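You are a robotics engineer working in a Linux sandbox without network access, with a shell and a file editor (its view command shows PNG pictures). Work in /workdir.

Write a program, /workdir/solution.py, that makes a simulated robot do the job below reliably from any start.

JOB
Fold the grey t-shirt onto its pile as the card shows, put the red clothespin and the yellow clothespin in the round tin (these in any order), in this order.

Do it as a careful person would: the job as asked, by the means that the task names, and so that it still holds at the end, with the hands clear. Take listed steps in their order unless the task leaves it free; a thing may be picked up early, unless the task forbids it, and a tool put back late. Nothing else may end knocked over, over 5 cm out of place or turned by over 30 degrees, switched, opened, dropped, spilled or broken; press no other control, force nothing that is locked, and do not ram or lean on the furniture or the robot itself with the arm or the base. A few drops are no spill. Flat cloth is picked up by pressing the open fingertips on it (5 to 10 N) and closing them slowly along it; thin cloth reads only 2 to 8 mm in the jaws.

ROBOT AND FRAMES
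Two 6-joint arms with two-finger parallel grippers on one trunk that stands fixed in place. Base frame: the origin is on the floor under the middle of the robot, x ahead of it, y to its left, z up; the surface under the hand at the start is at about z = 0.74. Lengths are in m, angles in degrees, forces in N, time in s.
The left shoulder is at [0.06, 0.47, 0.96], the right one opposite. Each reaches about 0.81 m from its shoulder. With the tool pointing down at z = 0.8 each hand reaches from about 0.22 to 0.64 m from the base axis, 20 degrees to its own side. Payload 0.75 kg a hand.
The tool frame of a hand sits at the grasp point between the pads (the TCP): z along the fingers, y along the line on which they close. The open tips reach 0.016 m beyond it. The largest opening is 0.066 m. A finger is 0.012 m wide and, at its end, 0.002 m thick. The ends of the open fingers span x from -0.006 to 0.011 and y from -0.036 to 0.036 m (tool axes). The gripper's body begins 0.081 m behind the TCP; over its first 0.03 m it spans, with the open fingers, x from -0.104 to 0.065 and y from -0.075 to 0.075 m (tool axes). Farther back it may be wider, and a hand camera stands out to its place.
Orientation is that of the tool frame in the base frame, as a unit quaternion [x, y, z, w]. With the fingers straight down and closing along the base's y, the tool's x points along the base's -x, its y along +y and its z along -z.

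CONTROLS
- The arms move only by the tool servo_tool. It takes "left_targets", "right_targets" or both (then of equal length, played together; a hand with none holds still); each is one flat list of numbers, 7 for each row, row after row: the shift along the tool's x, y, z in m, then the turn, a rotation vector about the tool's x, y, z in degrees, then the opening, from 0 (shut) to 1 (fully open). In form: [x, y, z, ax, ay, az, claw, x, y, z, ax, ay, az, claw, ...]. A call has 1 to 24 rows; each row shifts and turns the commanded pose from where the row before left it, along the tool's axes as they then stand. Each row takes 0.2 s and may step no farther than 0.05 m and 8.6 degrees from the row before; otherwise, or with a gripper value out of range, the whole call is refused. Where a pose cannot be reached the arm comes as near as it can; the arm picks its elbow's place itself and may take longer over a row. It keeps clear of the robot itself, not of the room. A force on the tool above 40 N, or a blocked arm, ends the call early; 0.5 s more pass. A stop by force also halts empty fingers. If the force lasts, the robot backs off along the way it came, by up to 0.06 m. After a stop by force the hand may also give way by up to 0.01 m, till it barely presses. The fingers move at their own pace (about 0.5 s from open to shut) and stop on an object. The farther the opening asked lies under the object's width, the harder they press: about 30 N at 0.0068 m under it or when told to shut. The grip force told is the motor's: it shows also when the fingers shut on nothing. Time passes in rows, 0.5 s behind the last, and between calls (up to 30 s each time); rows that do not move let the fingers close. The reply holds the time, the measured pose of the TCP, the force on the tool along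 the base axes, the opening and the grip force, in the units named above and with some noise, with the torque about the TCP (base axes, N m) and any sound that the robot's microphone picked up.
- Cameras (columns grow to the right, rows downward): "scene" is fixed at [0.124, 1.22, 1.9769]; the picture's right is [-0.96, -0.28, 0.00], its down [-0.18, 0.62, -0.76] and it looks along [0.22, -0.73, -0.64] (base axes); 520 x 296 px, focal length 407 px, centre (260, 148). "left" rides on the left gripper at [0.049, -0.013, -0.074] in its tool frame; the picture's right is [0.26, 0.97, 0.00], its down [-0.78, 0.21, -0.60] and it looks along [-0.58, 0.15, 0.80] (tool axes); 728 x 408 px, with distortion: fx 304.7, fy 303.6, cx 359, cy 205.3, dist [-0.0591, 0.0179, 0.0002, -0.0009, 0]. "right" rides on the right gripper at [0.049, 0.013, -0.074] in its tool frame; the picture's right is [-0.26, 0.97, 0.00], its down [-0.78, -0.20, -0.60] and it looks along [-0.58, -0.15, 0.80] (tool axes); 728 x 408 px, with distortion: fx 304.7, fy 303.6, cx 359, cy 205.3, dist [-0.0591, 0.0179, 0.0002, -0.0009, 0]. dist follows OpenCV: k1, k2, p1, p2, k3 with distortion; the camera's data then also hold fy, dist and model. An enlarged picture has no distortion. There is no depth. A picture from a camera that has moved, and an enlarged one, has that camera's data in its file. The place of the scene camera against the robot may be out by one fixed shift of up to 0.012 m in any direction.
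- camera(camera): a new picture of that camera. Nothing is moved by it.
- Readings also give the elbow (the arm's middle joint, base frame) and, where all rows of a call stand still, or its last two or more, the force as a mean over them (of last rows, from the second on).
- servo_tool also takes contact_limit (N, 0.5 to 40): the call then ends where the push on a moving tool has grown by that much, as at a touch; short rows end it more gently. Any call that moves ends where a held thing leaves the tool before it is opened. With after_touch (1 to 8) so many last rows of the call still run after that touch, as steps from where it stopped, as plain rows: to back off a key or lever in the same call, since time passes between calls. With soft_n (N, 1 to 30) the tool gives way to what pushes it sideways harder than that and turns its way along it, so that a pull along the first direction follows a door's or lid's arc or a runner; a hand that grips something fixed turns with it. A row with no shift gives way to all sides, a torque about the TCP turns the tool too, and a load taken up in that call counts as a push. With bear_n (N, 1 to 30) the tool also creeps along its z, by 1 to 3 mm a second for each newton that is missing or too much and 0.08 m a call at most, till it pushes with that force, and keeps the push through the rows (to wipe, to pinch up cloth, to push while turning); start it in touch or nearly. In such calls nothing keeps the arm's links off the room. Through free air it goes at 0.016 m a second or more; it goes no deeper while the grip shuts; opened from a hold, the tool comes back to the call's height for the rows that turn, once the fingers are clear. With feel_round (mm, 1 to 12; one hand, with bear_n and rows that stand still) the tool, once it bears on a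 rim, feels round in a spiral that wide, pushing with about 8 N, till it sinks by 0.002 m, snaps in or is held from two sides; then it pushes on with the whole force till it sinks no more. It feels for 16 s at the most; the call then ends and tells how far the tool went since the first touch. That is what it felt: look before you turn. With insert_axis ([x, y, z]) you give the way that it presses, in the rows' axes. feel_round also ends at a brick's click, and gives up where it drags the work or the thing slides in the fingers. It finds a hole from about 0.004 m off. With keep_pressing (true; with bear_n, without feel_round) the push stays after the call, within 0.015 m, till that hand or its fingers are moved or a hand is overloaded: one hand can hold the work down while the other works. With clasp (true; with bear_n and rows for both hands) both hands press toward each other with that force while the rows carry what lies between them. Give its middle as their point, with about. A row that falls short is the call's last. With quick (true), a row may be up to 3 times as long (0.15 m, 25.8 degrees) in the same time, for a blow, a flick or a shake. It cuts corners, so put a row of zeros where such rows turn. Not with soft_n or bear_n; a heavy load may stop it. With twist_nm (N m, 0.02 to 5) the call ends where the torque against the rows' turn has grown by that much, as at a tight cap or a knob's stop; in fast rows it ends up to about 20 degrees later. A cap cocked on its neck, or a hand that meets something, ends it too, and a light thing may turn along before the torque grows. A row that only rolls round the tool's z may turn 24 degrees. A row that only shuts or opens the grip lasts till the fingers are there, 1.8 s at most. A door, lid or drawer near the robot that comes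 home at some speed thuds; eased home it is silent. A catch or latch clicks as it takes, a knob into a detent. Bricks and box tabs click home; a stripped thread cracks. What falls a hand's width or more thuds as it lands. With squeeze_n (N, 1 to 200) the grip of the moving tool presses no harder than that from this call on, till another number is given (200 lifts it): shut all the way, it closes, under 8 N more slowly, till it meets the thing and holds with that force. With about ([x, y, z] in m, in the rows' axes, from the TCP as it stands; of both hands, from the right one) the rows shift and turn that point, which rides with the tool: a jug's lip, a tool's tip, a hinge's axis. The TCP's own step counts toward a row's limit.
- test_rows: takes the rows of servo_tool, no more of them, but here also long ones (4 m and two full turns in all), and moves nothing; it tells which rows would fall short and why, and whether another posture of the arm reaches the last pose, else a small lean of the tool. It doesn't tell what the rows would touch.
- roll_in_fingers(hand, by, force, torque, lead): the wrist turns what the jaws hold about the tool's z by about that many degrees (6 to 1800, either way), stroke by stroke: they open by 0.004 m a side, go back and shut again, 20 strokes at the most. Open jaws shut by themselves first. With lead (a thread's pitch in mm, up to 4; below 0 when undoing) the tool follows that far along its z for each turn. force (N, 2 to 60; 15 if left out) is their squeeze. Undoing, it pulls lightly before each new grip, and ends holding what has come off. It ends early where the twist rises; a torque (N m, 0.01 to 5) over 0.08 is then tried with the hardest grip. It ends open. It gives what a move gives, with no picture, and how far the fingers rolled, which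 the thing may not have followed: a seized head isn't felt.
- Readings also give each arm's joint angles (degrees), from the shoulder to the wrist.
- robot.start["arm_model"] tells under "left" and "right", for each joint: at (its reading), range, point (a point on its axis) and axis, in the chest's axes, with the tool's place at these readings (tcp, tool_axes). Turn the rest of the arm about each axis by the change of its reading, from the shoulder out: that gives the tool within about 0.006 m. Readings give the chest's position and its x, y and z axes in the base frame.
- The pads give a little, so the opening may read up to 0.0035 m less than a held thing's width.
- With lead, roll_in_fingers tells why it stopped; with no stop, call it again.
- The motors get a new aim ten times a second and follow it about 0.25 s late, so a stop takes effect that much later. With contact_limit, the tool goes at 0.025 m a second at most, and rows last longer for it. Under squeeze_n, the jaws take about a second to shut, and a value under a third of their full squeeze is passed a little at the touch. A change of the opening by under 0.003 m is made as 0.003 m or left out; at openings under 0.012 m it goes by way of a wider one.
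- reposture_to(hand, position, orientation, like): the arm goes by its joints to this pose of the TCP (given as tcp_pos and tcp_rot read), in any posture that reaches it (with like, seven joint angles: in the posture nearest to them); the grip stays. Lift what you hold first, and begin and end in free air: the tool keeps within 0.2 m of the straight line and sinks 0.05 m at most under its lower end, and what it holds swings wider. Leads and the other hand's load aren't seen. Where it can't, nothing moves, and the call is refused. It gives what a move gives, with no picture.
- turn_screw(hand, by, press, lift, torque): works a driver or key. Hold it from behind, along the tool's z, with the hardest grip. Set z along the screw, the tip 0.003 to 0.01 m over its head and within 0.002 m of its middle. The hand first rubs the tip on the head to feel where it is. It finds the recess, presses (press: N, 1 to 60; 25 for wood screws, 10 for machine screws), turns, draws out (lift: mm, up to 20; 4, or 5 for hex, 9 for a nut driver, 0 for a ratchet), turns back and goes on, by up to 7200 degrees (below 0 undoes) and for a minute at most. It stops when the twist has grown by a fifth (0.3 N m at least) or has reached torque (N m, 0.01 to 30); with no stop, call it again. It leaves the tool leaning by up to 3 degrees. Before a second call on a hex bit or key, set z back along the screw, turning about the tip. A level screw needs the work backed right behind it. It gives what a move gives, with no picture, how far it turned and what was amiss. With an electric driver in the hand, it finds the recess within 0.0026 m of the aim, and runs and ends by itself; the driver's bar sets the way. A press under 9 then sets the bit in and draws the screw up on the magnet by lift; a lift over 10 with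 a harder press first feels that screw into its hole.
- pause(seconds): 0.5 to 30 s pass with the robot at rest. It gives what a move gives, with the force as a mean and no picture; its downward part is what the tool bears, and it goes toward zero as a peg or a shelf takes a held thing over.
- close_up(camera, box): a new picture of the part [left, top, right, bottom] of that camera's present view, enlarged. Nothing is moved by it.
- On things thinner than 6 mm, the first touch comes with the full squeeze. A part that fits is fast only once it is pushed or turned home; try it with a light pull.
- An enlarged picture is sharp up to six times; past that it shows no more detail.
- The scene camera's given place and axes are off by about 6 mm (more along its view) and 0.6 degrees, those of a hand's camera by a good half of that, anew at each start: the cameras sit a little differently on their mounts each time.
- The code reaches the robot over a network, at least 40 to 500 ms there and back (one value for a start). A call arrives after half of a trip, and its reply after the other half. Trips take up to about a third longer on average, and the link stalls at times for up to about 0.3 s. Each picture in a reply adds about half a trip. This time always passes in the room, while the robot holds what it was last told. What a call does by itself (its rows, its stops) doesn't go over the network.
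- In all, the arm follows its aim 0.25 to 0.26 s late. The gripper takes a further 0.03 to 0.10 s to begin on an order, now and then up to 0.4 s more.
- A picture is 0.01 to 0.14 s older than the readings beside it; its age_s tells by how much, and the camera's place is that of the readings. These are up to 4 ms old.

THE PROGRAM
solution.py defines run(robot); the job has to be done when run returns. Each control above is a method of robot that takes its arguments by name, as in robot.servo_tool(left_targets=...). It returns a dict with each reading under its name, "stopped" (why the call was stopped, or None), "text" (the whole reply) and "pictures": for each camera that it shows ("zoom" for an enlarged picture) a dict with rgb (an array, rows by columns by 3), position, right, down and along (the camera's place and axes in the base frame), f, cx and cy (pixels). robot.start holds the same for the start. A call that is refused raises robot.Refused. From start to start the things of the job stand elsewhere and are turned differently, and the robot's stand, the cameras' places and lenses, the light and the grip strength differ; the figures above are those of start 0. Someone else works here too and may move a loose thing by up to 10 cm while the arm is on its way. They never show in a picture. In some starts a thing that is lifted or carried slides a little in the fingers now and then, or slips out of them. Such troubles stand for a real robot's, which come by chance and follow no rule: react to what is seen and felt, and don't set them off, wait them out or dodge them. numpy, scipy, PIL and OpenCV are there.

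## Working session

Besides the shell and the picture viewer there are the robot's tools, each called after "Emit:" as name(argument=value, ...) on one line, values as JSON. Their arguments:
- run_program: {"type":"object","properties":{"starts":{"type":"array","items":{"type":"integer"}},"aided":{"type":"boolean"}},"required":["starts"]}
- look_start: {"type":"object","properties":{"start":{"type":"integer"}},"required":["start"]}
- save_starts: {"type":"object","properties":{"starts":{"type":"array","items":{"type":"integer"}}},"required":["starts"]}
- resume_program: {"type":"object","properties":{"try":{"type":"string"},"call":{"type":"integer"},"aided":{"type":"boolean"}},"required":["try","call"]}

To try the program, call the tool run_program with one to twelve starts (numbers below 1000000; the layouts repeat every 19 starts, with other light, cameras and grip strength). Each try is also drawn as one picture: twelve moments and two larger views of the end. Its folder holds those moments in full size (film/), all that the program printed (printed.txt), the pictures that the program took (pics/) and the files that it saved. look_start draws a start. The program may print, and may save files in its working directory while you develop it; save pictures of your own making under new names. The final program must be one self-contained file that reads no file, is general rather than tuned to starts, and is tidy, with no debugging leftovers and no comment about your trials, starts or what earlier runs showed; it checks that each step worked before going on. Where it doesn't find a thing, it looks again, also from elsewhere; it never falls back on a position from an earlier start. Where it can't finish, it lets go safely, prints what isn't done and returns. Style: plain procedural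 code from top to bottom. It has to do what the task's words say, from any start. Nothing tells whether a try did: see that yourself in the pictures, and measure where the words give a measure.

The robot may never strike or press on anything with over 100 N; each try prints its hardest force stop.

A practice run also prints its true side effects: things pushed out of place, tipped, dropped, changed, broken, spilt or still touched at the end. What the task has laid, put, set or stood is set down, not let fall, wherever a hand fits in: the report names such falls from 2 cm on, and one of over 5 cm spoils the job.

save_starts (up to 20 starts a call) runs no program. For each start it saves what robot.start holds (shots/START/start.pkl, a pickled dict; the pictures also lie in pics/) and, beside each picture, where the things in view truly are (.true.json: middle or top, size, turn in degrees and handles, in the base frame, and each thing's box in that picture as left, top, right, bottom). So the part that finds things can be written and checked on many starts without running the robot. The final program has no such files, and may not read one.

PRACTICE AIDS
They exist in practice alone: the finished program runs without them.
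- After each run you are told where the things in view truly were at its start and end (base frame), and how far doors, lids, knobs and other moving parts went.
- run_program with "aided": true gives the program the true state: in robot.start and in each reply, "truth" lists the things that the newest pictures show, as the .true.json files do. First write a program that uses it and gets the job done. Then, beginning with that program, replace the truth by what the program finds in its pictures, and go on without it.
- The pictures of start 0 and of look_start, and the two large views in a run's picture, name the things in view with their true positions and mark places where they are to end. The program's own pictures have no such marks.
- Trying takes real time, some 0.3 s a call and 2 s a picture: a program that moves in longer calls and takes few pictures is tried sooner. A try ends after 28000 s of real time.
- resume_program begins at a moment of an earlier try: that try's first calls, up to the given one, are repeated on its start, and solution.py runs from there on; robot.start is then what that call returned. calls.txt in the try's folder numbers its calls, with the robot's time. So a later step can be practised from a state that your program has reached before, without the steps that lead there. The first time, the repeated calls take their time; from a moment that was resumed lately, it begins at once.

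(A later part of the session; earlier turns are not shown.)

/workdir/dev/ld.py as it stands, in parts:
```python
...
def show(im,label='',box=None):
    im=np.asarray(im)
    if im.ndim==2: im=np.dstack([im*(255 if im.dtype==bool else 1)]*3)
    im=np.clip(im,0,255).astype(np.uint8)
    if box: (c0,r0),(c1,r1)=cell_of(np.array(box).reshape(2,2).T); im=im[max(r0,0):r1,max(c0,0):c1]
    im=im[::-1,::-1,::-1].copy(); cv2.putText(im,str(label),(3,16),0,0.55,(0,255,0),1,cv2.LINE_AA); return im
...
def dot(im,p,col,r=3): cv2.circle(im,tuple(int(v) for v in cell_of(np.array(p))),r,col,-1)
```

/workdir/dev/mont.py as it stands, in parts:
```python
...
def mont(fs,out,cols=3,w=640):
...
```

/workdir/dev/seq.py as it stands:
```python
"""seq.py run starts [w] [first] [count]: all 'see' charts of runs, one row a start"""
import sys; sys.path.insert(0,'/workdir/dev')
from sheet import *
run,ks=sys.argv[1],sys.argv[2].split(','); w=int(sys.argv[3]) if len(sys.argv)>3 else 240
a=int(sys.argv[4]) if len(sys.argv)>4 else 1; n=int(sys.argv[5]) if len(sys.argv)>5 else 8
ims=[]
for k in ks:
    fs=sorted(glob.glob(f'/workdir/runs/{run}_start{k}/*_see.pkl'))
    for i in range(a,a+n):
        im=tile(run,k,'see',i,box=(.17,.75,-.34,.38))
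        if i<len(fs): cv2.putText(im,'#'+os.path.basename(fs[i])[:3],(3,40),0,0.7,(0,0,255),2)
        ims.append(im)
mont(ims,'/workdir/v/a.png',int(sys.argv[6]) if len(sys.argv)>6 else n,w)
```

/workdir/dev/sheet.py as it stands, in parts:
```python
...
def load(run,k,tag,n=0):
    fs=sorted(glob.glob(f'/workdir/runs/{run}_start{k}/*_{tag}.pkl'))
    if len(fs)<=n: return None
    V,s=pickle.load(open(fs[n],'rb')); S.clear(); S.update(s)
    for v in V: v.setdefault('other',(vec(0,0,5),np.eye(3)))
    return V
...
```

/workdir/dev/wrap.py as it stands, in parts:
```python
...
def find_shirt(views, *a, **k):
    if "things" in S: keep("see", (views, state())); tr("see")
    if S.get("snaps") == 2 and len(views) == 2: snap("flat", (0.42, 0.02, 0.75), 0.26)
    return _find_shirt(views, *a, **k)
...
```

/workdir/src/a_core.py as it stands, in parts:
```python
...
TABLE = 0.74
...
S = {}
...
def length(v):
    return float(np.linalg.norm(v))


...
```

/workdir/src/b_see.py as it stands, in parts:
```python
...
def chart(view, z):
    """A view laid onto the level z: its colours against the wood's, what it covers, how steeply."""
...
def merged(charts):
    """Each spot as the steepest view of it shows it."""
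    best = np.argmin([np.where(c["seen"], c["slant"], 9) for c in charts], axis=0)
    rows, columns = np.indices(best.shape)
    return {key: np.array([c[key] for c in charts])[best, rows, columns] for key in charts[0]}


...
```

View /workdir/v/a.png

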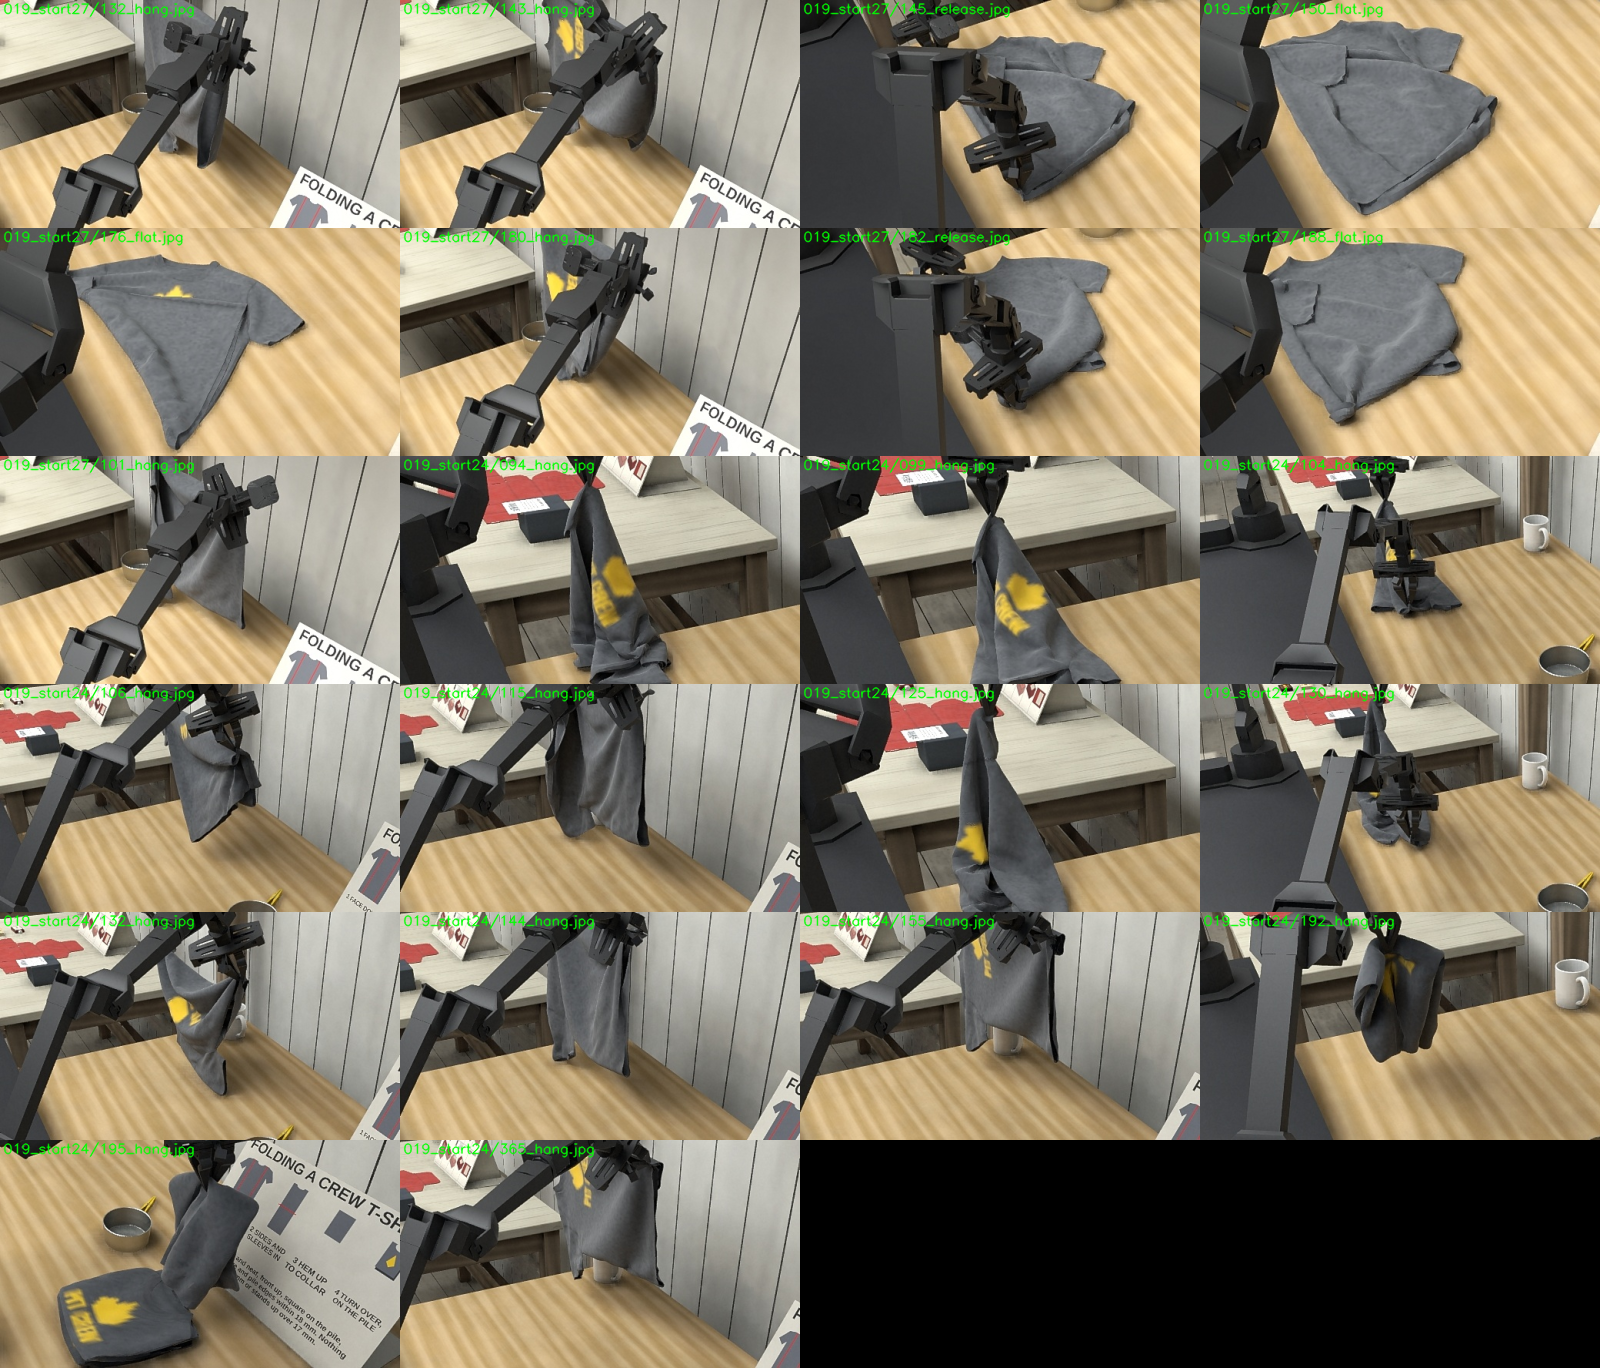

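```bash
cd /workdir; cat dev/sheet.py | head -60; for k in 19 20 21 24 25 27 28 32 33 34 35 37; do echo == $k; grep -E "pinch|lay \(|take_tail 0" runs/019_start$k/notes.txt | sed -n '/from_heap/!p' | head -7 | sed -E "s/t=[0-9]+ real=[0-9]+ //; s/real [0-9]+ //; s/np.float64//g; s/array//g" | cut -c1-150; done
```

```text
"""sheet.py run tags starts : charts of kept views"""
exec(open('/workdir/dev/ld.py').read())
def load(run,k,tag,n=0):
    fs=sorted(glob.glob(f'/workdir/runs/{run}_start{k}/*_{tag}.pkl'))
    if len(fs)<=n: return None
    V,s=pickle.load(open(fs[n],'rb')); S.clear(); S.update(s)
    for v in V: v.setdefault('other',(vec(0,0,5),np.eye(3)))
    return V
def tile(run,k,tag,n=0,box=(.14,.74,-.36,.40),gain=1.6):
    V=load(run,k,tag,n)
    if V is None: return np.zeros((int((box[1]-box[0])/CELL),int((box[3]-box[2])/CELL),3),np.uint8)
    sh=find_shirt(V); c=merged([chart(v,TABLE+.004) for v in V]); im=np.ascontiguousarray(255*(c['rgb']/255)**(1/gain)*c['seen'][...,None])
    if sh: draw(im,outline(sh['mask']),(0,255,255))
    t=[t for t in S.get('truth',[]) if t['name']=='grey t-shirt']
    if t and 'own_corners' in t[0]:
        for p,col in zip(t[0]['own_corners']+[t[0]['neck']],[(255,0,0),(0,0,255),(0,200,255),(255,120,0),(0,255,0)]): dot(im,p[:2],col)
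    return show(im,f'{k} {tag}',box)
if __name__=='__main__':
    run,tags,ks=sys.argv[1],sys.argv[2].split(','),sys.argv[3].split(',')
    w=int(sys.argv[4]) if len(sys.argv)>4 else 380
    mont([tile(run,k,t) for k in ks for t in tags],'/workdir/v/a.png',len(tags) if len(tags)>2 else 4,w)
== 19
#68 pinch (0.6, 6.0, 0.0) [('left', ([0.5528, 0.088 ]), 25, 'lean', 11, 'op', 0.0034, 27.5, 'tips', ([0.5503, 0.0889, 0.7622]))]
#75 pinch (0.6, 6.0, 0.0) [('left', ([0.4511, 0.2323]), 137, 'lean', 2, 'op', 0.0034, 26.8, 'tips', ([0.4453, 0.2341, 0.7591]))]
#83 pinch (0.6, 6.0, 0.0) [('right', ([0.4215, 0.064 ]), -179, 'lean', 21, 'op', 0.0055, 3.5, 'tips', ([0.4194, 0.0625, 0.7627]))]
#83 < take_tail 0.4095131741635072
#86 lay (0.4095131741635072, (0.24, 0.31), (0.019999999999999997)) True apart 0.402 [(0.0029, [1.8, -1.9, 4.0]), (0.0053, [1.7, 1.6, 4.6])]
#91 pinch (0.6, 6.0, 0.0) [('right', ([ 0.5225, -0.0414]), 88, 'lean', 17, 'op', 0.0029, 27.0, 'tips', ([ 0.5179, -0.0452,  0.7556]))]
#95 lay (0.37477013486313626, (0.27, 0.385), (0.06), True) True apart 0.368 [(0.0028, [2.2, -2.1, 5.4]), (0.0027, [1.3, 3.7, 4.0])]
== 20
#88 pinch (0.6, 6.0, 0.0) [('right', ([ 0.506 , -0.1416]), 170, 'lean', 1, 'op', 0.003, 33.1, 'tips', ([ 0.5026, -0.1427,  0.7604]))]
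#96 pinch (0.6, 6.0, 0.0) [('left', ([0.4361, 0.0414]), -38, 'lean', 1, 'op', 0.003, 33.1, 'tips', ([0.4308, 0.0448, 0.7559]))]
#104 pinch (0.6, 6.0, 0.0) [('right', ([0.3646, 0.035 ]), 162, 'lean', 3, 'op', 0.0027, 33.0, 'tips', ([0.3665, 0.0349, 0.7703]))]
#104 < take_tail 0.42893041011858984
#107 lay (0.42893041011858984, (0.24, 0.31), (0.019999999999999997)) True apart 0.419 [(0.0027, [2.2, -1.5, 4.2]), (0.0027, [2.4, 3.3, 3.9])]
#119 pinch (0.6, 6.0, 0.0) [('left', ([0.4363, 0.0805]), -43, 'lean', 2, 'op', 0.0065, 11.3, 'tips', ([0.4351, 0.0811, 0.7599])), ('right', ([ 0.3023,
#122 lay (0.32513299209045726, (0.27, 0.385), (0.06), False) True apart 0.319 [(0.0046, [2.0, -1.1, 5.4]), (0.0027, [1.5, 2.4, 4.2])]
== 21
#90 pinch (0.6, 6.0, 0.0) [('right', ([ 0.5324, -0.1558]), 154, 'lean', 1, 'op', 0.0035, 30.9, 'tips', ([ 0.5286, -0.1581,  0.7607]))]
#98 pinch (0.6, 6.0, 0.0) [('left', ([0.4279, 0.0476]), -39, 'lean', 1, 'op', 0.0032, 32.6, 'tips', ([0.4246, 0.0507, 0.7593]))]
#106 pinch (0.6, 6.0, 0.0) [('right', ([0.3828, 0.0198]), 173, 'lean', 2, 'op', 0.0026, 32.9, 'tips', ([0.3815, 0.0174, 0.7633]))]
#106 < take_tail 0.44038871115395845
#109 lay (0.44038871115395845, (0.24, 0.31), (0.019999999999999997)) True apart 0.432 [(0.0029, [1.0, -0.6, 4.4]), (0.0022, [2.0, 2.4, 3.5])]
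#114 pinch (0.6, 6.0, 0.0) [('right', ([ 0.5382, -0.0372]), 113, 'lean', 18, 'op', 0.0042, 4.2, 'tips', ([ 0.5355, -0.0361,  0.7672]))]
#118 lay (0.3919496643408437, (0.27, 0.385), (0.06), True) True apart 0.383 [(0.0029, [2.0, -1.5, 4.3]), (0.0042, [1.3, 1.9, 4.6])]
== 24
#84 pinch (0.6, 6.0, 0.0) [('right', ([ 0.3471, -0.226 ]), 178, 'lean', 1, 'op', 0.0032, 30.0, 'tips', ([ 0.3436, -0.2288,  0.7637]))]
#91 pinch (0.6, 6.0, 0.0) [('left', ([0.4091, 0.0341]), 112, 'lean', 1, 'op', 0.0032, 28.9, 'tips', ([0.4056, 0.0369, 0.758 ]))]
#104 pinch (0.6, 6.0, 0.0) [('right', ([0.3528, 0.0082]), 157, 'lean', 1, 'op', 0.004, 29.0, 'tips', ([0.3535, 0.0053, 0.7603]))]
#104 < take_tail 0.38833351638082375
#107 lay (0.38833351638082375, (0.24, 0.31), (-0.016599999999999025)) True apart 0.384 [(0.0024, [2.2, -3.8, 1.6]), (0.004, [2.6, 2.3, 5.2])]
#112 pinch (0.6, 6.0, 0.0) [('right', ([ 0.55  , -0.0329]), 122, 'lean', 21, 'op', 0.003, 29.8, 'tips', ([ 0.5479, -0.0299,  0.7678]))]
#116 lay (0.35671484487834626, (0.27, 0.385), (0.023400000000000976), True) True apart 0.346 [(0.0024, [1.6, -2.6, 5.1]), (0.0028, [1.7, 2.1, 4.8])]
== 25
#72 pinch (0.6, 6.0, 0.0) [('right', ([ 0.4516, -0.0799]), 174, 'lean', 1, 'op', 0.0032, 33.8, 'tips', ([ 0.4472, -0.0826,  0.7592]))]
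#80 pinch (0.6, 6.0, 0.0) [('left', ([0.4341, 0.0494]), -38, 'lean', 1, 'op', 0.0028, 33.1, 'tips', ([0.4329, 0.0513, 0.7631]))]
#88 pinch (0.6, 6.0, 0.0) [('right', ([0.4238, 0.0591]), 166, 'lean', 17, 'op', 0.0049, 7.6, 'tips', ([0.4198, 0.0612, 0.7652]))]
#88 < take_tail 0.4130922111794925
#91 lay (0.4130922111794925, (0.24, 0.31), (0.019999999999999997)) True apart 0.409 [(0.0024, [1.4, -1.6, 4.6]), (0.0049, [1.2, 1.1, 4.2])]
#96 pinch (0.6, 6.0, 0.0) [('right', ([ 0.5303, -0.0542]), 100, 'lean', 15, 'op', 0.0028, 30.1, 'tips', ([ 0.528 , -0.0521,  0.7659]))]
#100 lay (0.39029426656358956, (0.27, 0.385), (0.06), True) True apart 0.381 [(0.0024, [1.7, -0.8, 4.9]), (0.0024, [0.7, 1.3, 4.1])]
== 27
#74 pinch (0.6, 6.0, 0.0) [('right', ([ 0.4144, -0.1037]), 171, 'lean', 2, 'op', 0.0032, 33.2, 'tips', ([ 0.4119, -0.1093,  0.7569]))]
#82 pinch (0.6, 6.0, 0.0) [('left', ([0.4208, 0.0286]), -44, 'lean', 0, 'op', 0.0032, 33.3, 'tips', ([0.4211, 0.0259, 0.7669]))]
#90 pinch (0.6, 6.0, 0.0) [('right', ([0.3764, 0.0375]), 168, 'lean', 5, 'op', 0.0031, 33.0, 'tips', ([0.3766, 0.0339, 0.7626]))]
#90 < take_tail 0.42790564904357975
#93 lay (0.42790564904357975, (0.24, 0.31), (0.019999999999999997)) True apart 0.420 [(0.0027, [1.9, -1.6, 3.9]), (0.0026, [2.1, 0.9, 3.1])]
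#98 pinch (0.6, 6.0, 0.0) [('right', ([ 0.524 , -0.0193]), 103, 'lean', 20, 'op', 0.0031, 33.2, 'tips', ([ 0.5209, -0.0259,  0.7561]))]
#102 lay (0.3675300729811384, (0.27, 0.385), (0.06), True) True apart 0.363 [(0.0026, [1.7, -1.8, 4.3]), (0.0026, [1.1, 1.7, 3.9])]
== 28
#68 pinch (0.6, 6.0, 0.0) [('left', ([ 0.4969, -0.0378]), 28, 'lean', 26, 'op', 0.0034, 33.4, 'tips', ([ 0.4918, -0.0367,  0.7593]))]
#76 pinch (0.6, 6.0, 0.0) [('left', ([0.4434, 0.1074]), -24, 'lean', 2, 'op', 0.0036, 10.5, 'tips', ([0.4376, 0.1102, 0.7579]))]
#85 pinch (0.6, 6.0, 0.0) [('right', ([0.3951, 0.0369]), -172, 'lean', 8, 'op', 0.0039, 33.4, 'tips', ([0.3918, 0.0359, 0.7629]))]
#85 < take_tail 0.4269844275862008
#88 lay (0.4269844275862008, (0.24, 0.31), (0.019999999999999997)) True apart 0.418 [(0.0034, [2.4, -1.6, 4.7]), (0.0036, [3.0, 2.4, 5.5])]
#94 pinch (0.6, 6.0, 0.0) [('right', ([ 0.5302, -0.0412]), 103, 'lean', 17, 'op', 0.0039, 5.9, 'tips', ([ 0.5259, -0.0422,  0.7613]))]
#98 lay (0.38596025053694033, (0.27, 0.385), (0.06), True) True apart 0.376 [(0.0034, [2.7, -2.2, 4.3]), (0.0036, [1.4, 2.8, 3.8])]
== 32
#78 pinch (0.6, 6.0, 0.0) [('right', ([ 0.5073, -0.1155]), 168, 'lean', 1, 'op', 0.0032, 33.7, 'tips', ([ 0.5026, -0.1175,  0.7607]))]
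#86 pinch (0.6, 6.0, 0.0) [('left', ([0.4425, 0.0552]), -37, 'lean', 1, 'op', 0.0028, 33.2, 'tips', ([0.4394, 0.0568, 0.761 ]))]
#97 pinch (0.6, 6.0, 0.0) [('right', ([0.392 , 0.0196]), -170, 'lean', 5, 'op', 0.003, 32.9, 'tips', ([0.3896, 0.0187, 0.7563]))]
#97 < take_tail 0.44002751213098334
#100 lay (0.44002751213098334, (0.24, 0.31), (0.019999999999999997)) True apart 0.433 [(0.0022, [1.5, -1.7, 3.3]), (0.0028, [0.8, 0.5, 4.0])]
#106 pinch (0.6, 6.0, 0.0) [('right', ([ 0.5247, -0.0425]), 105, 'lean', 15, 'op', 0.003, 32.6, 'tips', ([ 0.5228, -0.0423,  0.7668]))]
#110 lay (0.38909272177626253, (0.27, 0.385), (0.06), True) True apart 0.381 [(0.002, [2.1, -1.5, 5.5]), (0.0026, [1.1, 1.0, 4.0])]
== 33
#70 pinch (0.6, 6.0, 0.0) [('right', ([ 0.4656, -0.114 ]), 179, 'lean', 2, 'op', 0.0043, 5.3, 'tips', ([ 0.4626, -0.1152,  0.7577]))]
#78 pinch (0.6, 6.0, 0.0) [('left', ([0.4397, 0.0458]), -40, 'lean', 1, 'op', 0.0035, 32.9, 'tips', ([0.4357, 0.051 , 0.7606]))]
#86 pinch (0.6, 6.0, 0.0) [('right', ([0.3873, 0.028 ]), 177, 'lean', 3, 'op', 0.0023, 32.8, 'tips', ([0.3889, 0.0303, 0.77  ]))]
#86 < take_tail 0.4360673416942025
#89 lay (0.4360673416942025, (0.24, 0.31), (0.019999999999999997)) True apart 0.429 [(0.0031, [1.9, -0.8, 4.0]), (0.002, [4.7, 5.5, -1.3])]
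#94 pinch (0.6, 6.0, 0.0) [('right', ([ 0.5601, -0.0336]), 114, 'lean', 24, 'op', 0.0031, 33.0, 'tips', ([ 0.56  , -0.029 ,  0.7699]))]
#98 lay (0.3930662979444047, (0.27, 0.385), (0.06), True) True apart 0.381 [(0.0027, [1.2, -1.1, 5.4]), (0.0031, [3.1, 4.7, 0.8])]
== 34
#69 pinch (0.6, 6.0, 0.0) [('left', ([ 0.4325, -0.0339]), 17, 'lean', 11, 'op', 0.0033, 19.8, 'tips', ([ 0.4278, -0.0333,  0.7623]))]
#77 pinch (0.6, 6.0, 0.0) [('left', ([0.4355, 0.0965]), -32, 'lean', 2, 'op', 0.0036, 20.0, 'tips', ([0.4287, 0.1017, 0.7553]))]
#85 pinch (0.6, 6.0, 0.0) [('right', ([0.3831, 0.0278]), 172, 'lean', 3, 'op', 0.0023, 20.5, 'tips', ([0.3834, 0.0274, 0.7728]))]
#85 < take_tail 0.4325928978381468
#88 lay (0.4325928978381468, (0.24, 0.31), (0.019999999999999997)) True apart 0.428 [(0.0033, [1.2, -1.5, 5.0]), (0.0023, [3.1, 3.9, 1.9])]
#93 pinch (0.6, 6.0, 0.0) [('right', ([ 0.5501, -0.0239]), 115, 'lean', 23, 'op', 0.0033, 19.8, 'tips', ([ 0.5469, -0.0248,  0.7604]))]
#97 lay (0.39143764387756247, (0.27, 0.385), (0.06), True) True apart 0.381 [(0.003, [2.0, -1.7, 4.8]), (0.003, [2.6, 2.8, 4.3])]
== 35
#68 pinch (0.6, 6.0, 0.0) [('left', ([ 0.4919, -0.0056]), 19, 'lean', 17, 'op', 0.0037, 24.7, 'tips', ([ 0.4906, -0.0053,  0.7639]))]
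#76 pinch (0.6, 6.0, 0.0) [('left', ([0.4375, 0.1219]), -41, 'lean', 2, 'op', 0.0041, 7.6, 'tips', ([0.4349, 0.1242, 0.7552]))]
#85 pinch (0.6, 6.0, 0.0) [('right', ([0.4065, 0.0087]), -160, 'lean', 3, 'op', 0.0037, 23.9, 'tips', ([0.405 , 0.005 , 0.7648]))]
#85 < take_tail 0.4456833071025188
#88 lay (0.4456833071025188, (0.24, 0.31), (0.019999999999999997)) True apart 0.439 [(0.003, [2.7, -3.0, 1.7]), (0.0037, [4.3, 4.7, 0.1])]
#94 pinch (0.6, 6.0, 0.0) [('right', ([ 0.5284, -0.0538]), 99, 'lean', 14, 'op', 0.0033, 23.8, 'tips', ([ 0.5241, -0.0526,  0.7621]))]
#98 lay (0.39635960367191875, (0.27, 0.385), (0.06), True) True apart 0.386 [(0.003, [2.0, -2.8, 3.1]), (0.0026, [2.0, 2.9, 3.5])]
== 37
#78 pinch (0.6, 6.0, 0.0) [('left', ([ 0.4678, -0.0159]), 5, 'lean', 17, 'op', 0.003, 33.0, 'tips', ([ 0.467 , -0.0161,  0.7678]))]
#87 pinch (0.6, 6.0, 0.0) [('left', ([0.4399, 0.1282]), -30, 'lean', 2, 'op', 0.0033, 33.1, 'tips', ([0.4386, 0.1284, 0.7613]))]
#95 pinch (0.6, 6.0, 0.0) [('right', ([0.3749, 0.0441]), 156, 'lean', 5, 'op', 0.0018, 32.8, 'tips', ([0.3761, 0.041 , 0.7617]))]
#95 < take_tail 0.42408132004291316
#98 lay (0.42408132004291316, (0.24, 0.31), (0.019999999999999997)) True apart 0.416 [(0.003, [1.6, -1.3, 3.3]), (0.0018, [2.2, 1.9, 4.8])]
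#103 pinch (0.6, 6.0, 0.0) [('right', ([ 0.5448, -0.03  ]), 114, 'lean', 20, 'op', 0.0042, 5.4, 'tips', ([ 0.5419, -0.0301,  0.7623]))]
#107 lay (0.3851905335480348, (0.27, 0.385), (0.06), True) True apart 0.376 [(0.003, [2.4, -3.4, 5.1]), (0.0039, [1.3, 3.2, 3.5])]
```

```bash
cd /workdir; cat > /tmp/lobe.py <<'E'
import sys,re; sys.path.insert(0,'/workdir/dev')
from sheet import *
ims=[]
for run,k in [a.split(':') for a in sys.argv[1:]]:
    V=load(run,k,'see',2)
    L=[l for l in open(f'/workdir/runs/{run}_start{k}/notes.txt') if ' pinch (' in l]
    g=np.array(re.search(r"array\(\[([^\]]+)\]",L[1])[1].split(','),float)
    sh=find_shirt(V); c=merged([chart(v,TABLE+.004) for v in V]); im=np.ascontiguousarray(255*(c['rgb']/255)**(1/1.6)*c['seen'][...,None])
    im=np.clip((im-60)*1.7,0,255)
    t=[t for t in S.get('truth',[]) if t['name']=='grey t-shirt']
    if t and 'own_corners' in t[0]:
        for p,col in zip(t[0]['own_corners']+[t[0]['neck']],[(255,0,0),(0,0,255),(0,200,255),(255,120,0),(0,255,0)]): dot(im,p[:2],col)
        print(run,k,'to sleeve %.3f neck %.3f'%(length(g-t[0]['own_corners'][3][:2]),length(g-t[0]['neck'][:2])))
    dot(im,g,(255,0,255))
    ims.append(show(im,f'{run} {k}',(g[0]-.16,g[0]+.1,g[1]-.22,g[1]+.12)))
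mont(ims,'/workdir/v/a.png',4,400)
E
python /tmp/lobe.py 019:24 019:27 019:37 019:20 019:19 019:21 019:25 019:28 019:32 019:33 019:34 019:35; cp v/a.png v/b.png; python dev/seq.py 019 24,27,37,20,19,21,25,28,32,33,34,35 260 4 2 6
```

```text
019 24 to sleeve 0.097 neck 0.146
019 27 to sleeve 0.109 neck 0.104
019 37 to sleeve 0.104 neck 0.112
019 20 to sleeve 0.098 neck 0.123
019 19 to sleeve 0.086 neck 0.191
019 21 to sleeve 0.095 neck 0.174
019 25 to sleeve 0.099 neck 0.112
019 28 to sleeve 0.097 neck 0.120
019 32 to sleeve 0.094 neck 0.130
019 33 to sleeve 0.092 neck 0.125
019 34 to sleeve 0.097 neck 0.102
019 35 to sleeve 0.095 neck 0.141
```

View /workdir/v/b.png

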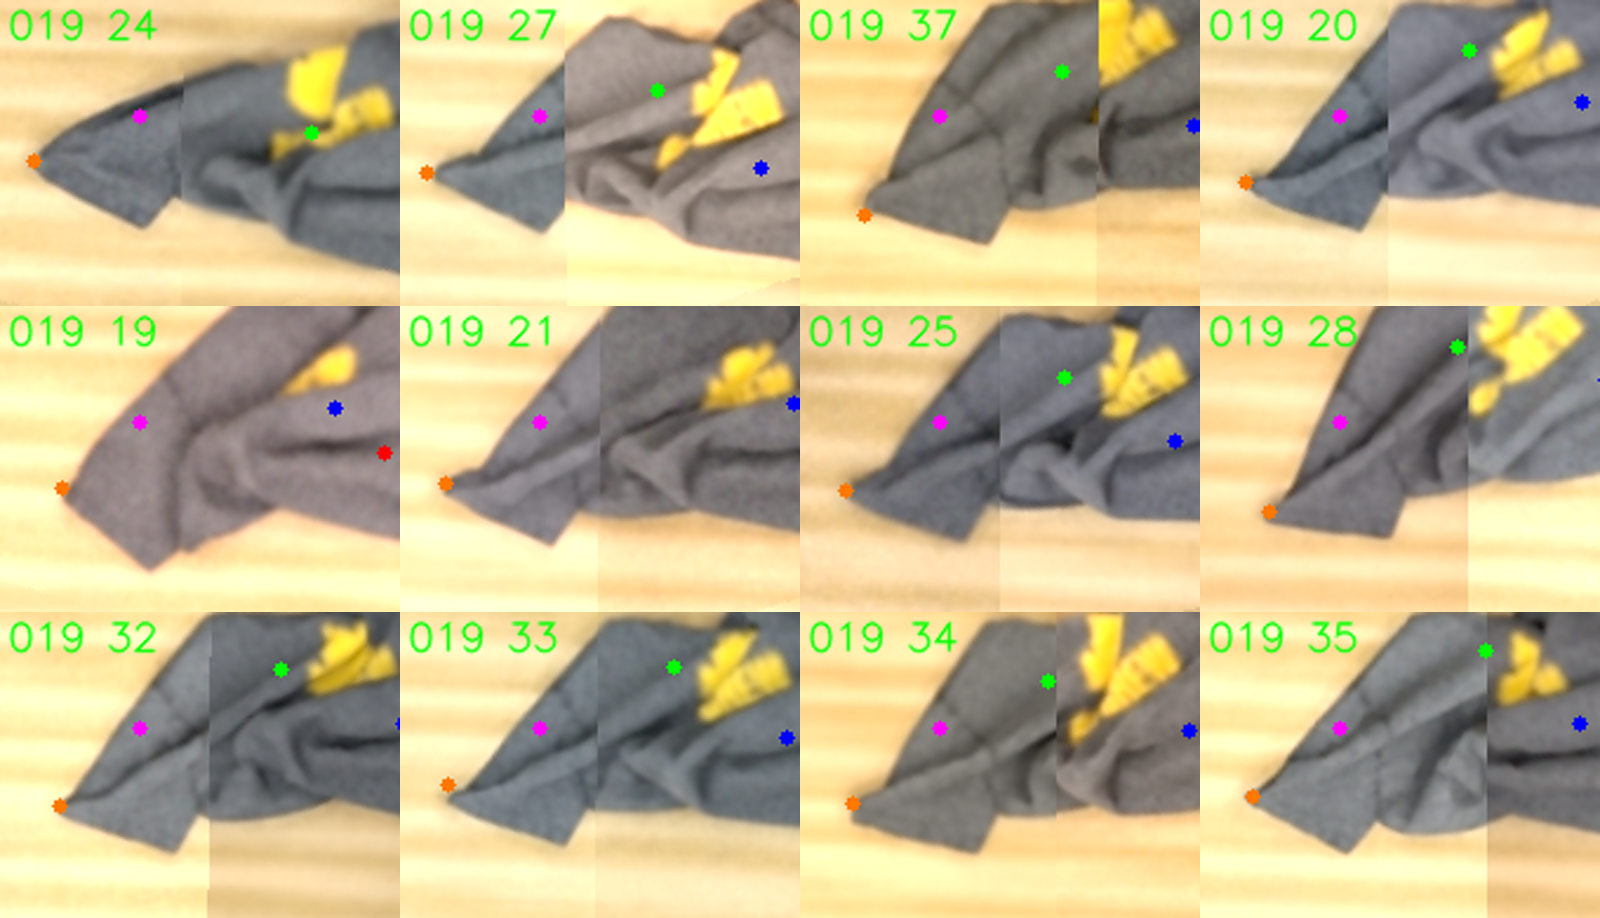

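View /workdir/v/a.png

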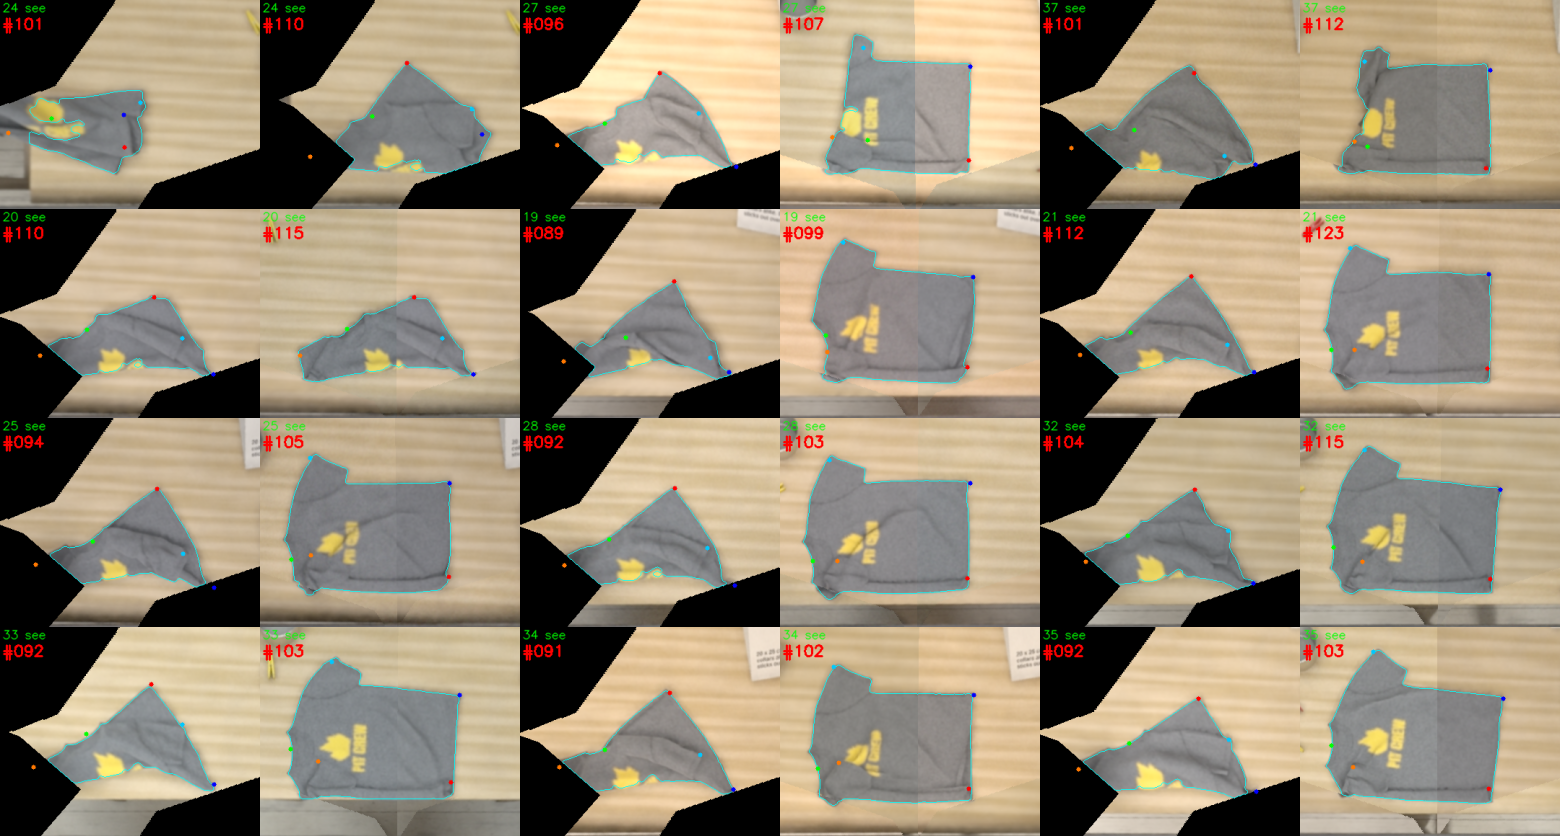

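```bash
cd /workdir; cat > /tmp/os.py <<'E'
import re,glob,numpy as np
for f in sorted(glob.glob('/workdir/runs/01[4-9]_start*/notes.txt')):
    L=open(f).read().split('\n'); last=None
    for i,l in enumerate(L):
        m=re.search(r"< far_corner \((None|'[a-z ]+')",l)
        if m: last=m[1]; ii=i
        if last and re.search(r"lay \(0\.\d+, \(0.27",l):
            w=float(re.search(r"lay \((0\.\d+)",l)[1])
            p=[x for x in L[ii:i] if ' pinch (' in x]
            g=re.findall(r"\('(left|right)', array\(\[([^\]]+)\]\), (-?\d+)",' '.join(p))
            fit=next((x for x in L[i:] if ' fit ' in x),'')
            print(f.split('/')[-2],last,'w %.3f'%w,[(h[0],xy.replace(' ',''),c) for h,xy,c in g],fit.split(' fit ')[-1][:70],l.split()[0])
            last=None
E
python /tmp/os.py | sort -k2,2 -s | cut -c1-190
```

```text
014_start0 'hem' w 0.371 [('r', '0.5123,-0.0447', '101')] 90 [ 0.38  -0.174] gap 0.0054 edge 0.86 print 0.0033 #94
014_start1 'hem' w 0.395 [('r', '0.5364,-0.0437', '109')] 94 [ 0.38   -0.2454] gap 0.0313 edge 0.75 print 0.0051 #108
014_start11 'hem' w 0.417 [('r', '0.5449,-0.0897', '93')] 100 [ 0.4319 -0.2465] gap 0.0311 edge 0.84 print 0.004 #98
014_start15 'hem' w 0.379 [('r', '0.532,-0.0318', '99')] 94 [ 0.404  -0.1614] gap 0.0061 edge 0.89 print 0.0031 #96
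014_start17 'hem' w 0.403 [('r', '0.526,-0.0708', '85')] 94 [ 0.388  -0.2414] gap 0.0291 edge 0.81 print 0.0048 #137
014_start2 'hem' w 0.409 [('r', '0.5386,-0.0509', '97')] 90 [ 0.38  -0.234] gap 0.0261 edge 0.84 print 0.0049 #122
014_start3 'hem' w 0.394 [('r', '0.5444,-0.0361', '110')] 94 [ 0.384  -0.2214] gap 0.0223 edge 0.85 print 0.0044 #108
014_start4 'hem' w 0.396 [('r', '0.5385,-0.1352', '77')] 90 [ 0.368 -0.334] gap 0.0308 edge 0.81 print 0.0042 #106
014_start4 'hem' w 0.446 [('r', '0.573,-0.1716', '73')] 106 [ 0.4114 -0.2291] gap 0.0023 edge 0.79 print 0.0 #222
014_start6 'hem' w 0.402 [('r', '0.5342,-0.0508', '92')] 86 [ 0.38   -0.1774] gap 0.0045 edge 0.89 print 0.0043 #105
014_start7 'hem' w 0.402 [('r', '0.5284,-0.0499', '99')] 88 [ 0.376  -0.1779] gap 0.0033 edge 0.87 print 0.005 #130
014_start9 'hem' w 0.412 [('r', '0.552,-0.0548', '97')] 94 [ 0.408  -0.1534] gap 0.004 edge 0.9 print 0.0044 #96
014_start9 'hem' w 0.428 [('r', '0.518,0.0874', '-165'), ('r', '0.518,0.0874', '-165'), ('l', '0.4094,0.1792', '-11'), ('r', '0.3279,-0.1636', '175')] 70 [ 0.2173 -0.1721] gap 0.0295 edge 0.
016_start0 'hem' w 0.380 [('r', '0.5169,-0.0618', '84')] 100 [ 0.4079 -0.2185] gap 0.0285 edge 0.83 print 0.0038 #94
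016_start1 'hem' w 0.385 [('r', '0.5341,-0.0317', '114')] 94 [ 0.396  -0.1654] gap 0.006 edge 0.86 print 0.0042 #108
016_start10 'hem' w 0.381 [('r', '0.5262,-0.079', '92')] 94 [ 0.392  -0.2494] gap 0.0244 edge 0.86 print 0.0047 #112
016_start14 'hem' w 0.383 [('r', '0.5462,-0.0433', '113')] 90 [ 0.372 -0.242] gap 0.0328 edge 0.81 print 0.0041 #96
016_start17 'hem' w 0.379 [('r', '0.5462,-0.0272', '123')] 94 [ 0.404  -0.2294] gap 0.0326 edge 0.84 print 0.0044 #119
016_start2 'hem' w 0.384 [('r', '0.5461,-0.0234', '113')] 90 [ 0.392 -0.158] gap 0.006 edge 0.89 print 0.004 #116
016_start3 'hem' w 0.405 [('r', '0.5342,-0.055', '102')] 90 [ 0.396 -0.166] gap 0.0063 edge 0.91 print 0.0043 #106
016_start4 'hem' w 0.386 [('r', '0.5341,-0.1199', '84')] 90 [ 0.356 -0.334] gap 0.0354 edge 0.79 print 0.004 #109
016_start8 'hem' w 0.412 [('r', '0.5502,-0.0553', '93')] 90 [ 0.408 -0.162] gap 0.0031 edge 0.92 print 0.0051 #102
018_start0 'hem' w 0.380 [('r', '0.5219,-0.0491', '106')] 70 [ 0.1493 -0.3401] gap 0.0141 edge 0.44 print 0.0 #95
018_start10 'hem' w 0.385 [('r', '0.532,-0.0728', '87')] 96 [ 0.42   -0.1847] gap 0.0103 edge 0.92 print 0.0041 #115
018_start11 'hem' w 0.376 [('r', '0.5483,-0.0256', '109')] 100 [ 0.4559 -0.1505] gap 0.0084 edge 0.89 print 0.0023 #104
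018_start14 'hem' w 0.375 [('r', '0.536,-0.0337', '99')] 96 [ 0.408  -0.1807] gap 0.0199 edge 0.81 print 0.0036 #97
018_start16 'hem' w 0.376 [('r', '0.512,-0.0418', '89')] 90 [ 0.408 -0.162] gap 0.0074 edge 0.92 print 0.0032 #98
018_start17 'hem' w 0.391 [('r', '0.5382,-0.047', '102')] 96 [ 0.416  -0.1407] gap 0.0042 edge 0.89 print 0.0044 #131
018_start3 'hem' w 0.402 [('r', '0.5325,-0.0574', '98')] 90 [ 0.388 -0.166] gap 0.0028 edge 0.87 print 0.0047 #107
018_start4 'hem' w 0.380 [('r', '0.5281,-0.1203', '85')] 94 [ 0.408  -0.2374] gap 0.0079 edge 0.9 print 0.003 #110
018_start6 'hem' w 0.404 [('r', '0.5324,-0.0597', '109')] 70 [ 0.2253 -0.2721] gap 0.0379 edge 0.86 print 0.0026 #95
018_start7 'hem' w 0.384 [('r', '0.5283,-0.0442', '110')] 88 [ 0.384  -0.1659] gap 0.0049 edge 0.88 print 0.0054 #131
018_start9 'hem' w 0.393 [('r', '0.5183,-0.0602', '90')] 94 [ 0.4    -0.1614] gap 0.0051 edge 0.87 print 0.0045 #109
019_start19 'hem' w 0.375 [('r', '0.5225,-0.0414', '88')] 90 [ 0.396 -0.162] gap 0.0086 edge 0.9 print 0.0038 #95
019_start19 'hem' w 0.396 [('r', '0.558,-0.04', '120')] 70 [ 0.1693 -0.3081] gap 0.0186 edge 0.5 print 0.0 #268
019_start21 'hem' w 0.392 [('r', '0.5382,-0.0372', '113')] 94 [ 0.408  -0.1534] gap 0.0052 edge 0.89 print 0.0042 #118
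019_start24 'hem' w 0.357 [('r', '0.55,-0.0329', '122')] 94 [ 0.384  -0.1934] gap 0.022 edge 0.83 print 0.0035 #116
019_start24 'hem' w 0.442 [('r', '0.5709,-0.1099', '84')] 104 [ 0.4036 -0.1952] gap 0.0047 edge 0.82 print 0.0004 #356
019_start25 'hem' w 0.390 [('r', '0.5303,-0.0542', '100')] 94 [ 0.404  -0.1534] gap 0.0045 edge 0.9 print 0.0035 #100
019_start27 'hem' w 0.368 [('r', '0.524,-0.0193', '103')] 94 [ 0.404  -0.2134] gap 0.0285 edge 0.92 print 0.0042 #102
019_start27 'hem' w 0.368 [('r', '0.5181,0.0222', '124')] 70 [ 0.1453 -0.3081] gap 0.0133 edge 0.4 print 0.0 #247
019_start28 'hem' w 0.386 [('r', '0.5302,-0.0412', '103')] 94 [ 0.408  -0.1454] gap 0.0055 edge 0.9 print 0.0035 #98
019_start32 'hem' w 0.389 [('r', '0.5247,-0.0425', '105')] 88 [ 0.392  -0.1619] gap 0.0049 edge 0.9 print 0.0044 #110
019_start33 'hem' w 0.393 [('r', '0.5601,-0.0336', '114')] 90 [ 0.4  -0.17] gap 0.0046 edge 0.86 print 0.0053 #98
019_start34 'hem' w 0.391 [('r', '0.5501,-0.0239', '115')] 90 [ 0.388 -0.154] gap 0.0068 edge 0.88 print 0.0031 #97
019_start35 'hem' w 0.396 [('r', '0.5284,-0.0538', '99')] 86 [ 0.388  -0.1694] gap 0.0028 edge 0.9 print 0.0052 #98
019_start37 'hem' w 0.385 [('r', '0.5448,-0.03', '114')] 100 [ 0.4119 -0.2065] gap 0.0285 edge 0.84 print 0.004 #107
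014_start1 'other sleeve' w 0.374 [('l', '0.5609,0.067', '33'), ('r', '0.2975,-0.1606', '142')] 84 [ 0.372  -0.1447] gap 0.0051 edge 0.87 print 0.0058 #136
014_start11 'other sleeve' w 0.319 [('l', '0.5408,0.0069', '54'), ('r', '0.3175,-0.1913', '148')] 106 [ 0.5034 -0.1331] gap 0.0387 edge 0.9 print 0.0051 #182
014_start12 'other sleeve' w 0.290 [('l', '0.5032,-0.0187', '23'), ('r', '0.3027,-0.1965', '168')] 72 [ 0.1729 -0.0827] gap 0.0263 edge 0.51 print 0.0 #108
014_start12 'other sleeve' w 0.320 [('l', '0.5363,-0.0268', '62'), ('r', '0.3147,-0.2248', '151')] 70 [ 0.1933 -0.0521] gap 0.0272 edge 0.59 print 0.0 #137
014_start12 'other sleeve' w 0.380 [('l', '0.5863,0.0194', '57'), ('r', '0.3039,-0.2004', '153')] 90 [ 0.4   -0.154] gap 0.0072 edge 0.88 print 0.0 #164
014_start17 'other sleeve' w 0.370 [('l', '0.5938,0.0133', '53'), ('r', '0.3018,-0.1788', '165')] 72 [ 0.2809 -0.1747] gap 0.0216 edge 0.67 print 0.0054 #166
014_start17 'other sleeve' w 0.377 [('l', '0.5875,0.0228', '57'), ('r', '0.3066,-0.1918', '157')] 86 [ 0.376  -0.1654] gap 0.0046 edge 0.85 print 0.0055 #193
014_start2 'other sleeve' w 0.374 [('l', '0.5824,0.0244', '54'), ('r', '0.3014,-0.1903', '136')] 82 [ 0.352  -0.1558] gap 0.0048 edge 0.84 print 0.0057 #150
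014_start3 'other sleeve' w 0.379 [('l', '0.5811,0.0157', '56'), ('r', '0.297,-0.191', '150')] 84 [ 0.36   -0.1487] gap 0.0122 edge 0.83 print 0.0054 #136
014_start4 'other sleeve' w 0.365 [('l', '0.5544,-0.0094', '31'), ('r', '0.3235,-0.2632', '149')] 100 [ 0.4559 -0.2465] gap 0.01 edge 0.91 print 0.0 #135
014_start9 'other sleeve' w 0.370 [('l', '0.5809,0.0034', '53'), ('r', '0.3037,-0.2034', '160')] 78 [ 0.3402 -0.145 ] gap 0.0246 edge 0.76 print 0.0055 #221
016_start0 'other sleeve' w 0.365 [('l', '0.5793,0.0289', '61'), ('r', '0.3033,-0.1771', '149')] 82 [ 0.328  -0.1358] gap 0.0155 edge 0.76 print 0.0047 #120
016_start10 'other sleeve' w 0.371 [('l', '0.5611,0.0166', '57'), ('r', '0.3095,-0.2266', '142')] 82 [ 0.324  -0.1718] gap 0.0109 edge 0.76 print 0.005 #138
016_start11 'other sleeve' w 0.302 [('l', '0.5274,-0.0023', '31'), ('r', '0.3195,-0.1861', '154')] 78 [ 0.2202 -0.073 ] gap 0.0251 edge 0.54 print 0.0 #102
016_start11 'other sleeve' w 0.325 [('l', '0.5472,-0.0083', '55'), ('r', '0.3171,-0.202', '156')] 86 [ 0.412  -0.1774] gap 0.0111 edge 0.85 print 0.0 #129
016_start12 'other sleeve' w 0.283 [('l', '0.5029,-0.0351', '59'), ('r', '0.3003,-0.1984', '169')] 72 [ 0.1649 -0.0907] gap 0.0272 edge 0.51 print 0.0 #100
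016_start17 'other sleeve' w 0.384 [('l', '0.5913,0.0384', '62'), ('r', '0.2971,-0.162', '156')] 82 [ 0.344  -0.1558] gap 0.0113 edge 0.78 print 0.0055 #147
016_start4 'other sleeve' w 0.405 [('l', '0.5563,0.0137', '39'), ('r', '0.3204,-0.2876', '158')] 100 [ 0.4039 -0.2345] gap 0.0039 edge 0.82 print 0.0 #139
016_start5 'other sleeve' w 0.377 [('l', '0.5686,0.0179', '38'), ('r', '0.3156,-0.2313', '148')] 90 [ 0.42  -0.186] gap 0.0034 edge 0.91 print 0.0 #111
018_start0 'other sleeve' w 0.403 [('l', '0.5481,0.0934', '95'), ('r', '0.3018,-0.1934', '159')] 70 [ 0.1813 -0.0881] gap 0.0243 edge 0.5 print 0.0 #121
018_start0 'other sleeve' w 0.421 [('l', '0.5335,0.1182', '119'), ('r', '0.3042,-0.2049', '164')] 70 [ 0.1853 -0.0841] gap 0.0255 edge 0.51 print 0.0 #150
018_start0 'other sleeve' w 0.419 [('l', '0.5399,0.114', '107'), ('r', '0.3057,-0.2034', '159')] 70 [ 0.1773 -0.0881] gap 0.0235 edge 0.46 print 0.0 #177
018_start0 'other sleeve' w 0.417 [('l', '0.5028,0.1494', '143'), ('r', '0.3031,-0.1863', '143')] 78 [ 0.1882 -0.109 ] gap 0.021 edge 0.43 print 0.0 #205
018_start12 'other sleeve' w 0.430 [('l', '0.5206,0.1352', '-34'), ('r', '0.3121,-0.2116', '147')] 102 [ 0.4398 -0.149 ] gap 0.0023 edge 0.91 print 0.0 #96
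018_start14 'other sleeve' w 0.420 [('l', '0.5681,0.1146', '87'), ('r', '0.3084,-0.1846', '152')] 94 [ 0.388  -0.1414] gap 0.0122 edge 0.81 print 0.0025 #124
018_start6 'other sleeve' w 0.410 [('l', '0.5684,0.1061', '97'), ('r', '0.319,-0.1882', '144')] 88 [ 0.328  -0.1819] gap 0.0027 edge 0.77 print 0.0 #146
019_start19 'other sleeve' w 0.317 [('l', '0.4833,0.0894', '118'), ('r', '0.2949,-0.1319', '156')] 80 [ 0.1881 -0.1025] gap 0.0187 edge 0.47 print 0.0 #310
019_start20 'other sleeve' w 0.325 [('l', '0.4363,0.0805', '-43'), ('r', '0.3023,-0.1858', '146')] 86 [ 0.2    -0.1054] gap 0.0169 edge 0.47 print 0.0 #122
019_start20 'other sleeve' w 0.422 [('l', '0.4808,0.1523', '-25'), ('r', '0.2902,-0.1936', '158')] 100 [ 0.4279 -0.1465] gap 0.0043 edge 0.89 print 0.0 #161
019_start24 'other sleeve' w 0.389 [('l', '0.5659,0.024', '62'), ('r', '0.2844,-0.2098', '146')] 90 [ 0.388 -0.17 ] gap 0.0032 edge 0.83 print 0.0047 #145
019_start27 'other sleeve' w 0.392 [('l', '0.5919,0.0546', '63'), ('r', '0.2916,-0.1553', '148')] 78 [ 0.3442 -0.157 ] gap 0.0084 edge 0.8 print 0.0053 #133
019_start27 'other sleeve' w 0.379 [('l', '0.5859,0.0406', '63'), ('r', '0.3016,-0.1693', '148')] 78 [ 0.3162 -0.137 ] gap 0.0212 edge 0.73 print 0.0 #181
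019_start27 'other sleeve' w 0.339 [('l', '0.5335,0.0384', '29'), ('r', '0.2982,-0.1705', '152')] 70 [ 0.1733 -0.0681] gap 0.0281 edge 0.54 print 0.0 #217
019_start35 'other sleeve' w 0.424 [('l', '0.5527,0.1458', '125'), ('r', '0.3045,-0.159', '163')] 92 [ 0.36   -0.1579] gap 0.003 edge 0.83 print 0.0 #323
019_start37 'other sleeve' w 0.451 [('l', '0.6135,0.1388', '75'), ('r', '0.2986,-0.1499', '145')] 70 [ 0.2973 -0.1601] gap 0.0316 edge 0.75 print 0.0 #137
019_start37 'other sleeve' w 0.332 [('l', '0.5599,0.0077', '53'), ('r', '0.2977,-0.1543', '170')] 90 [ 0.404 -0.138] gap 0.0076 edge 0.88 print 0.0057 #170
```

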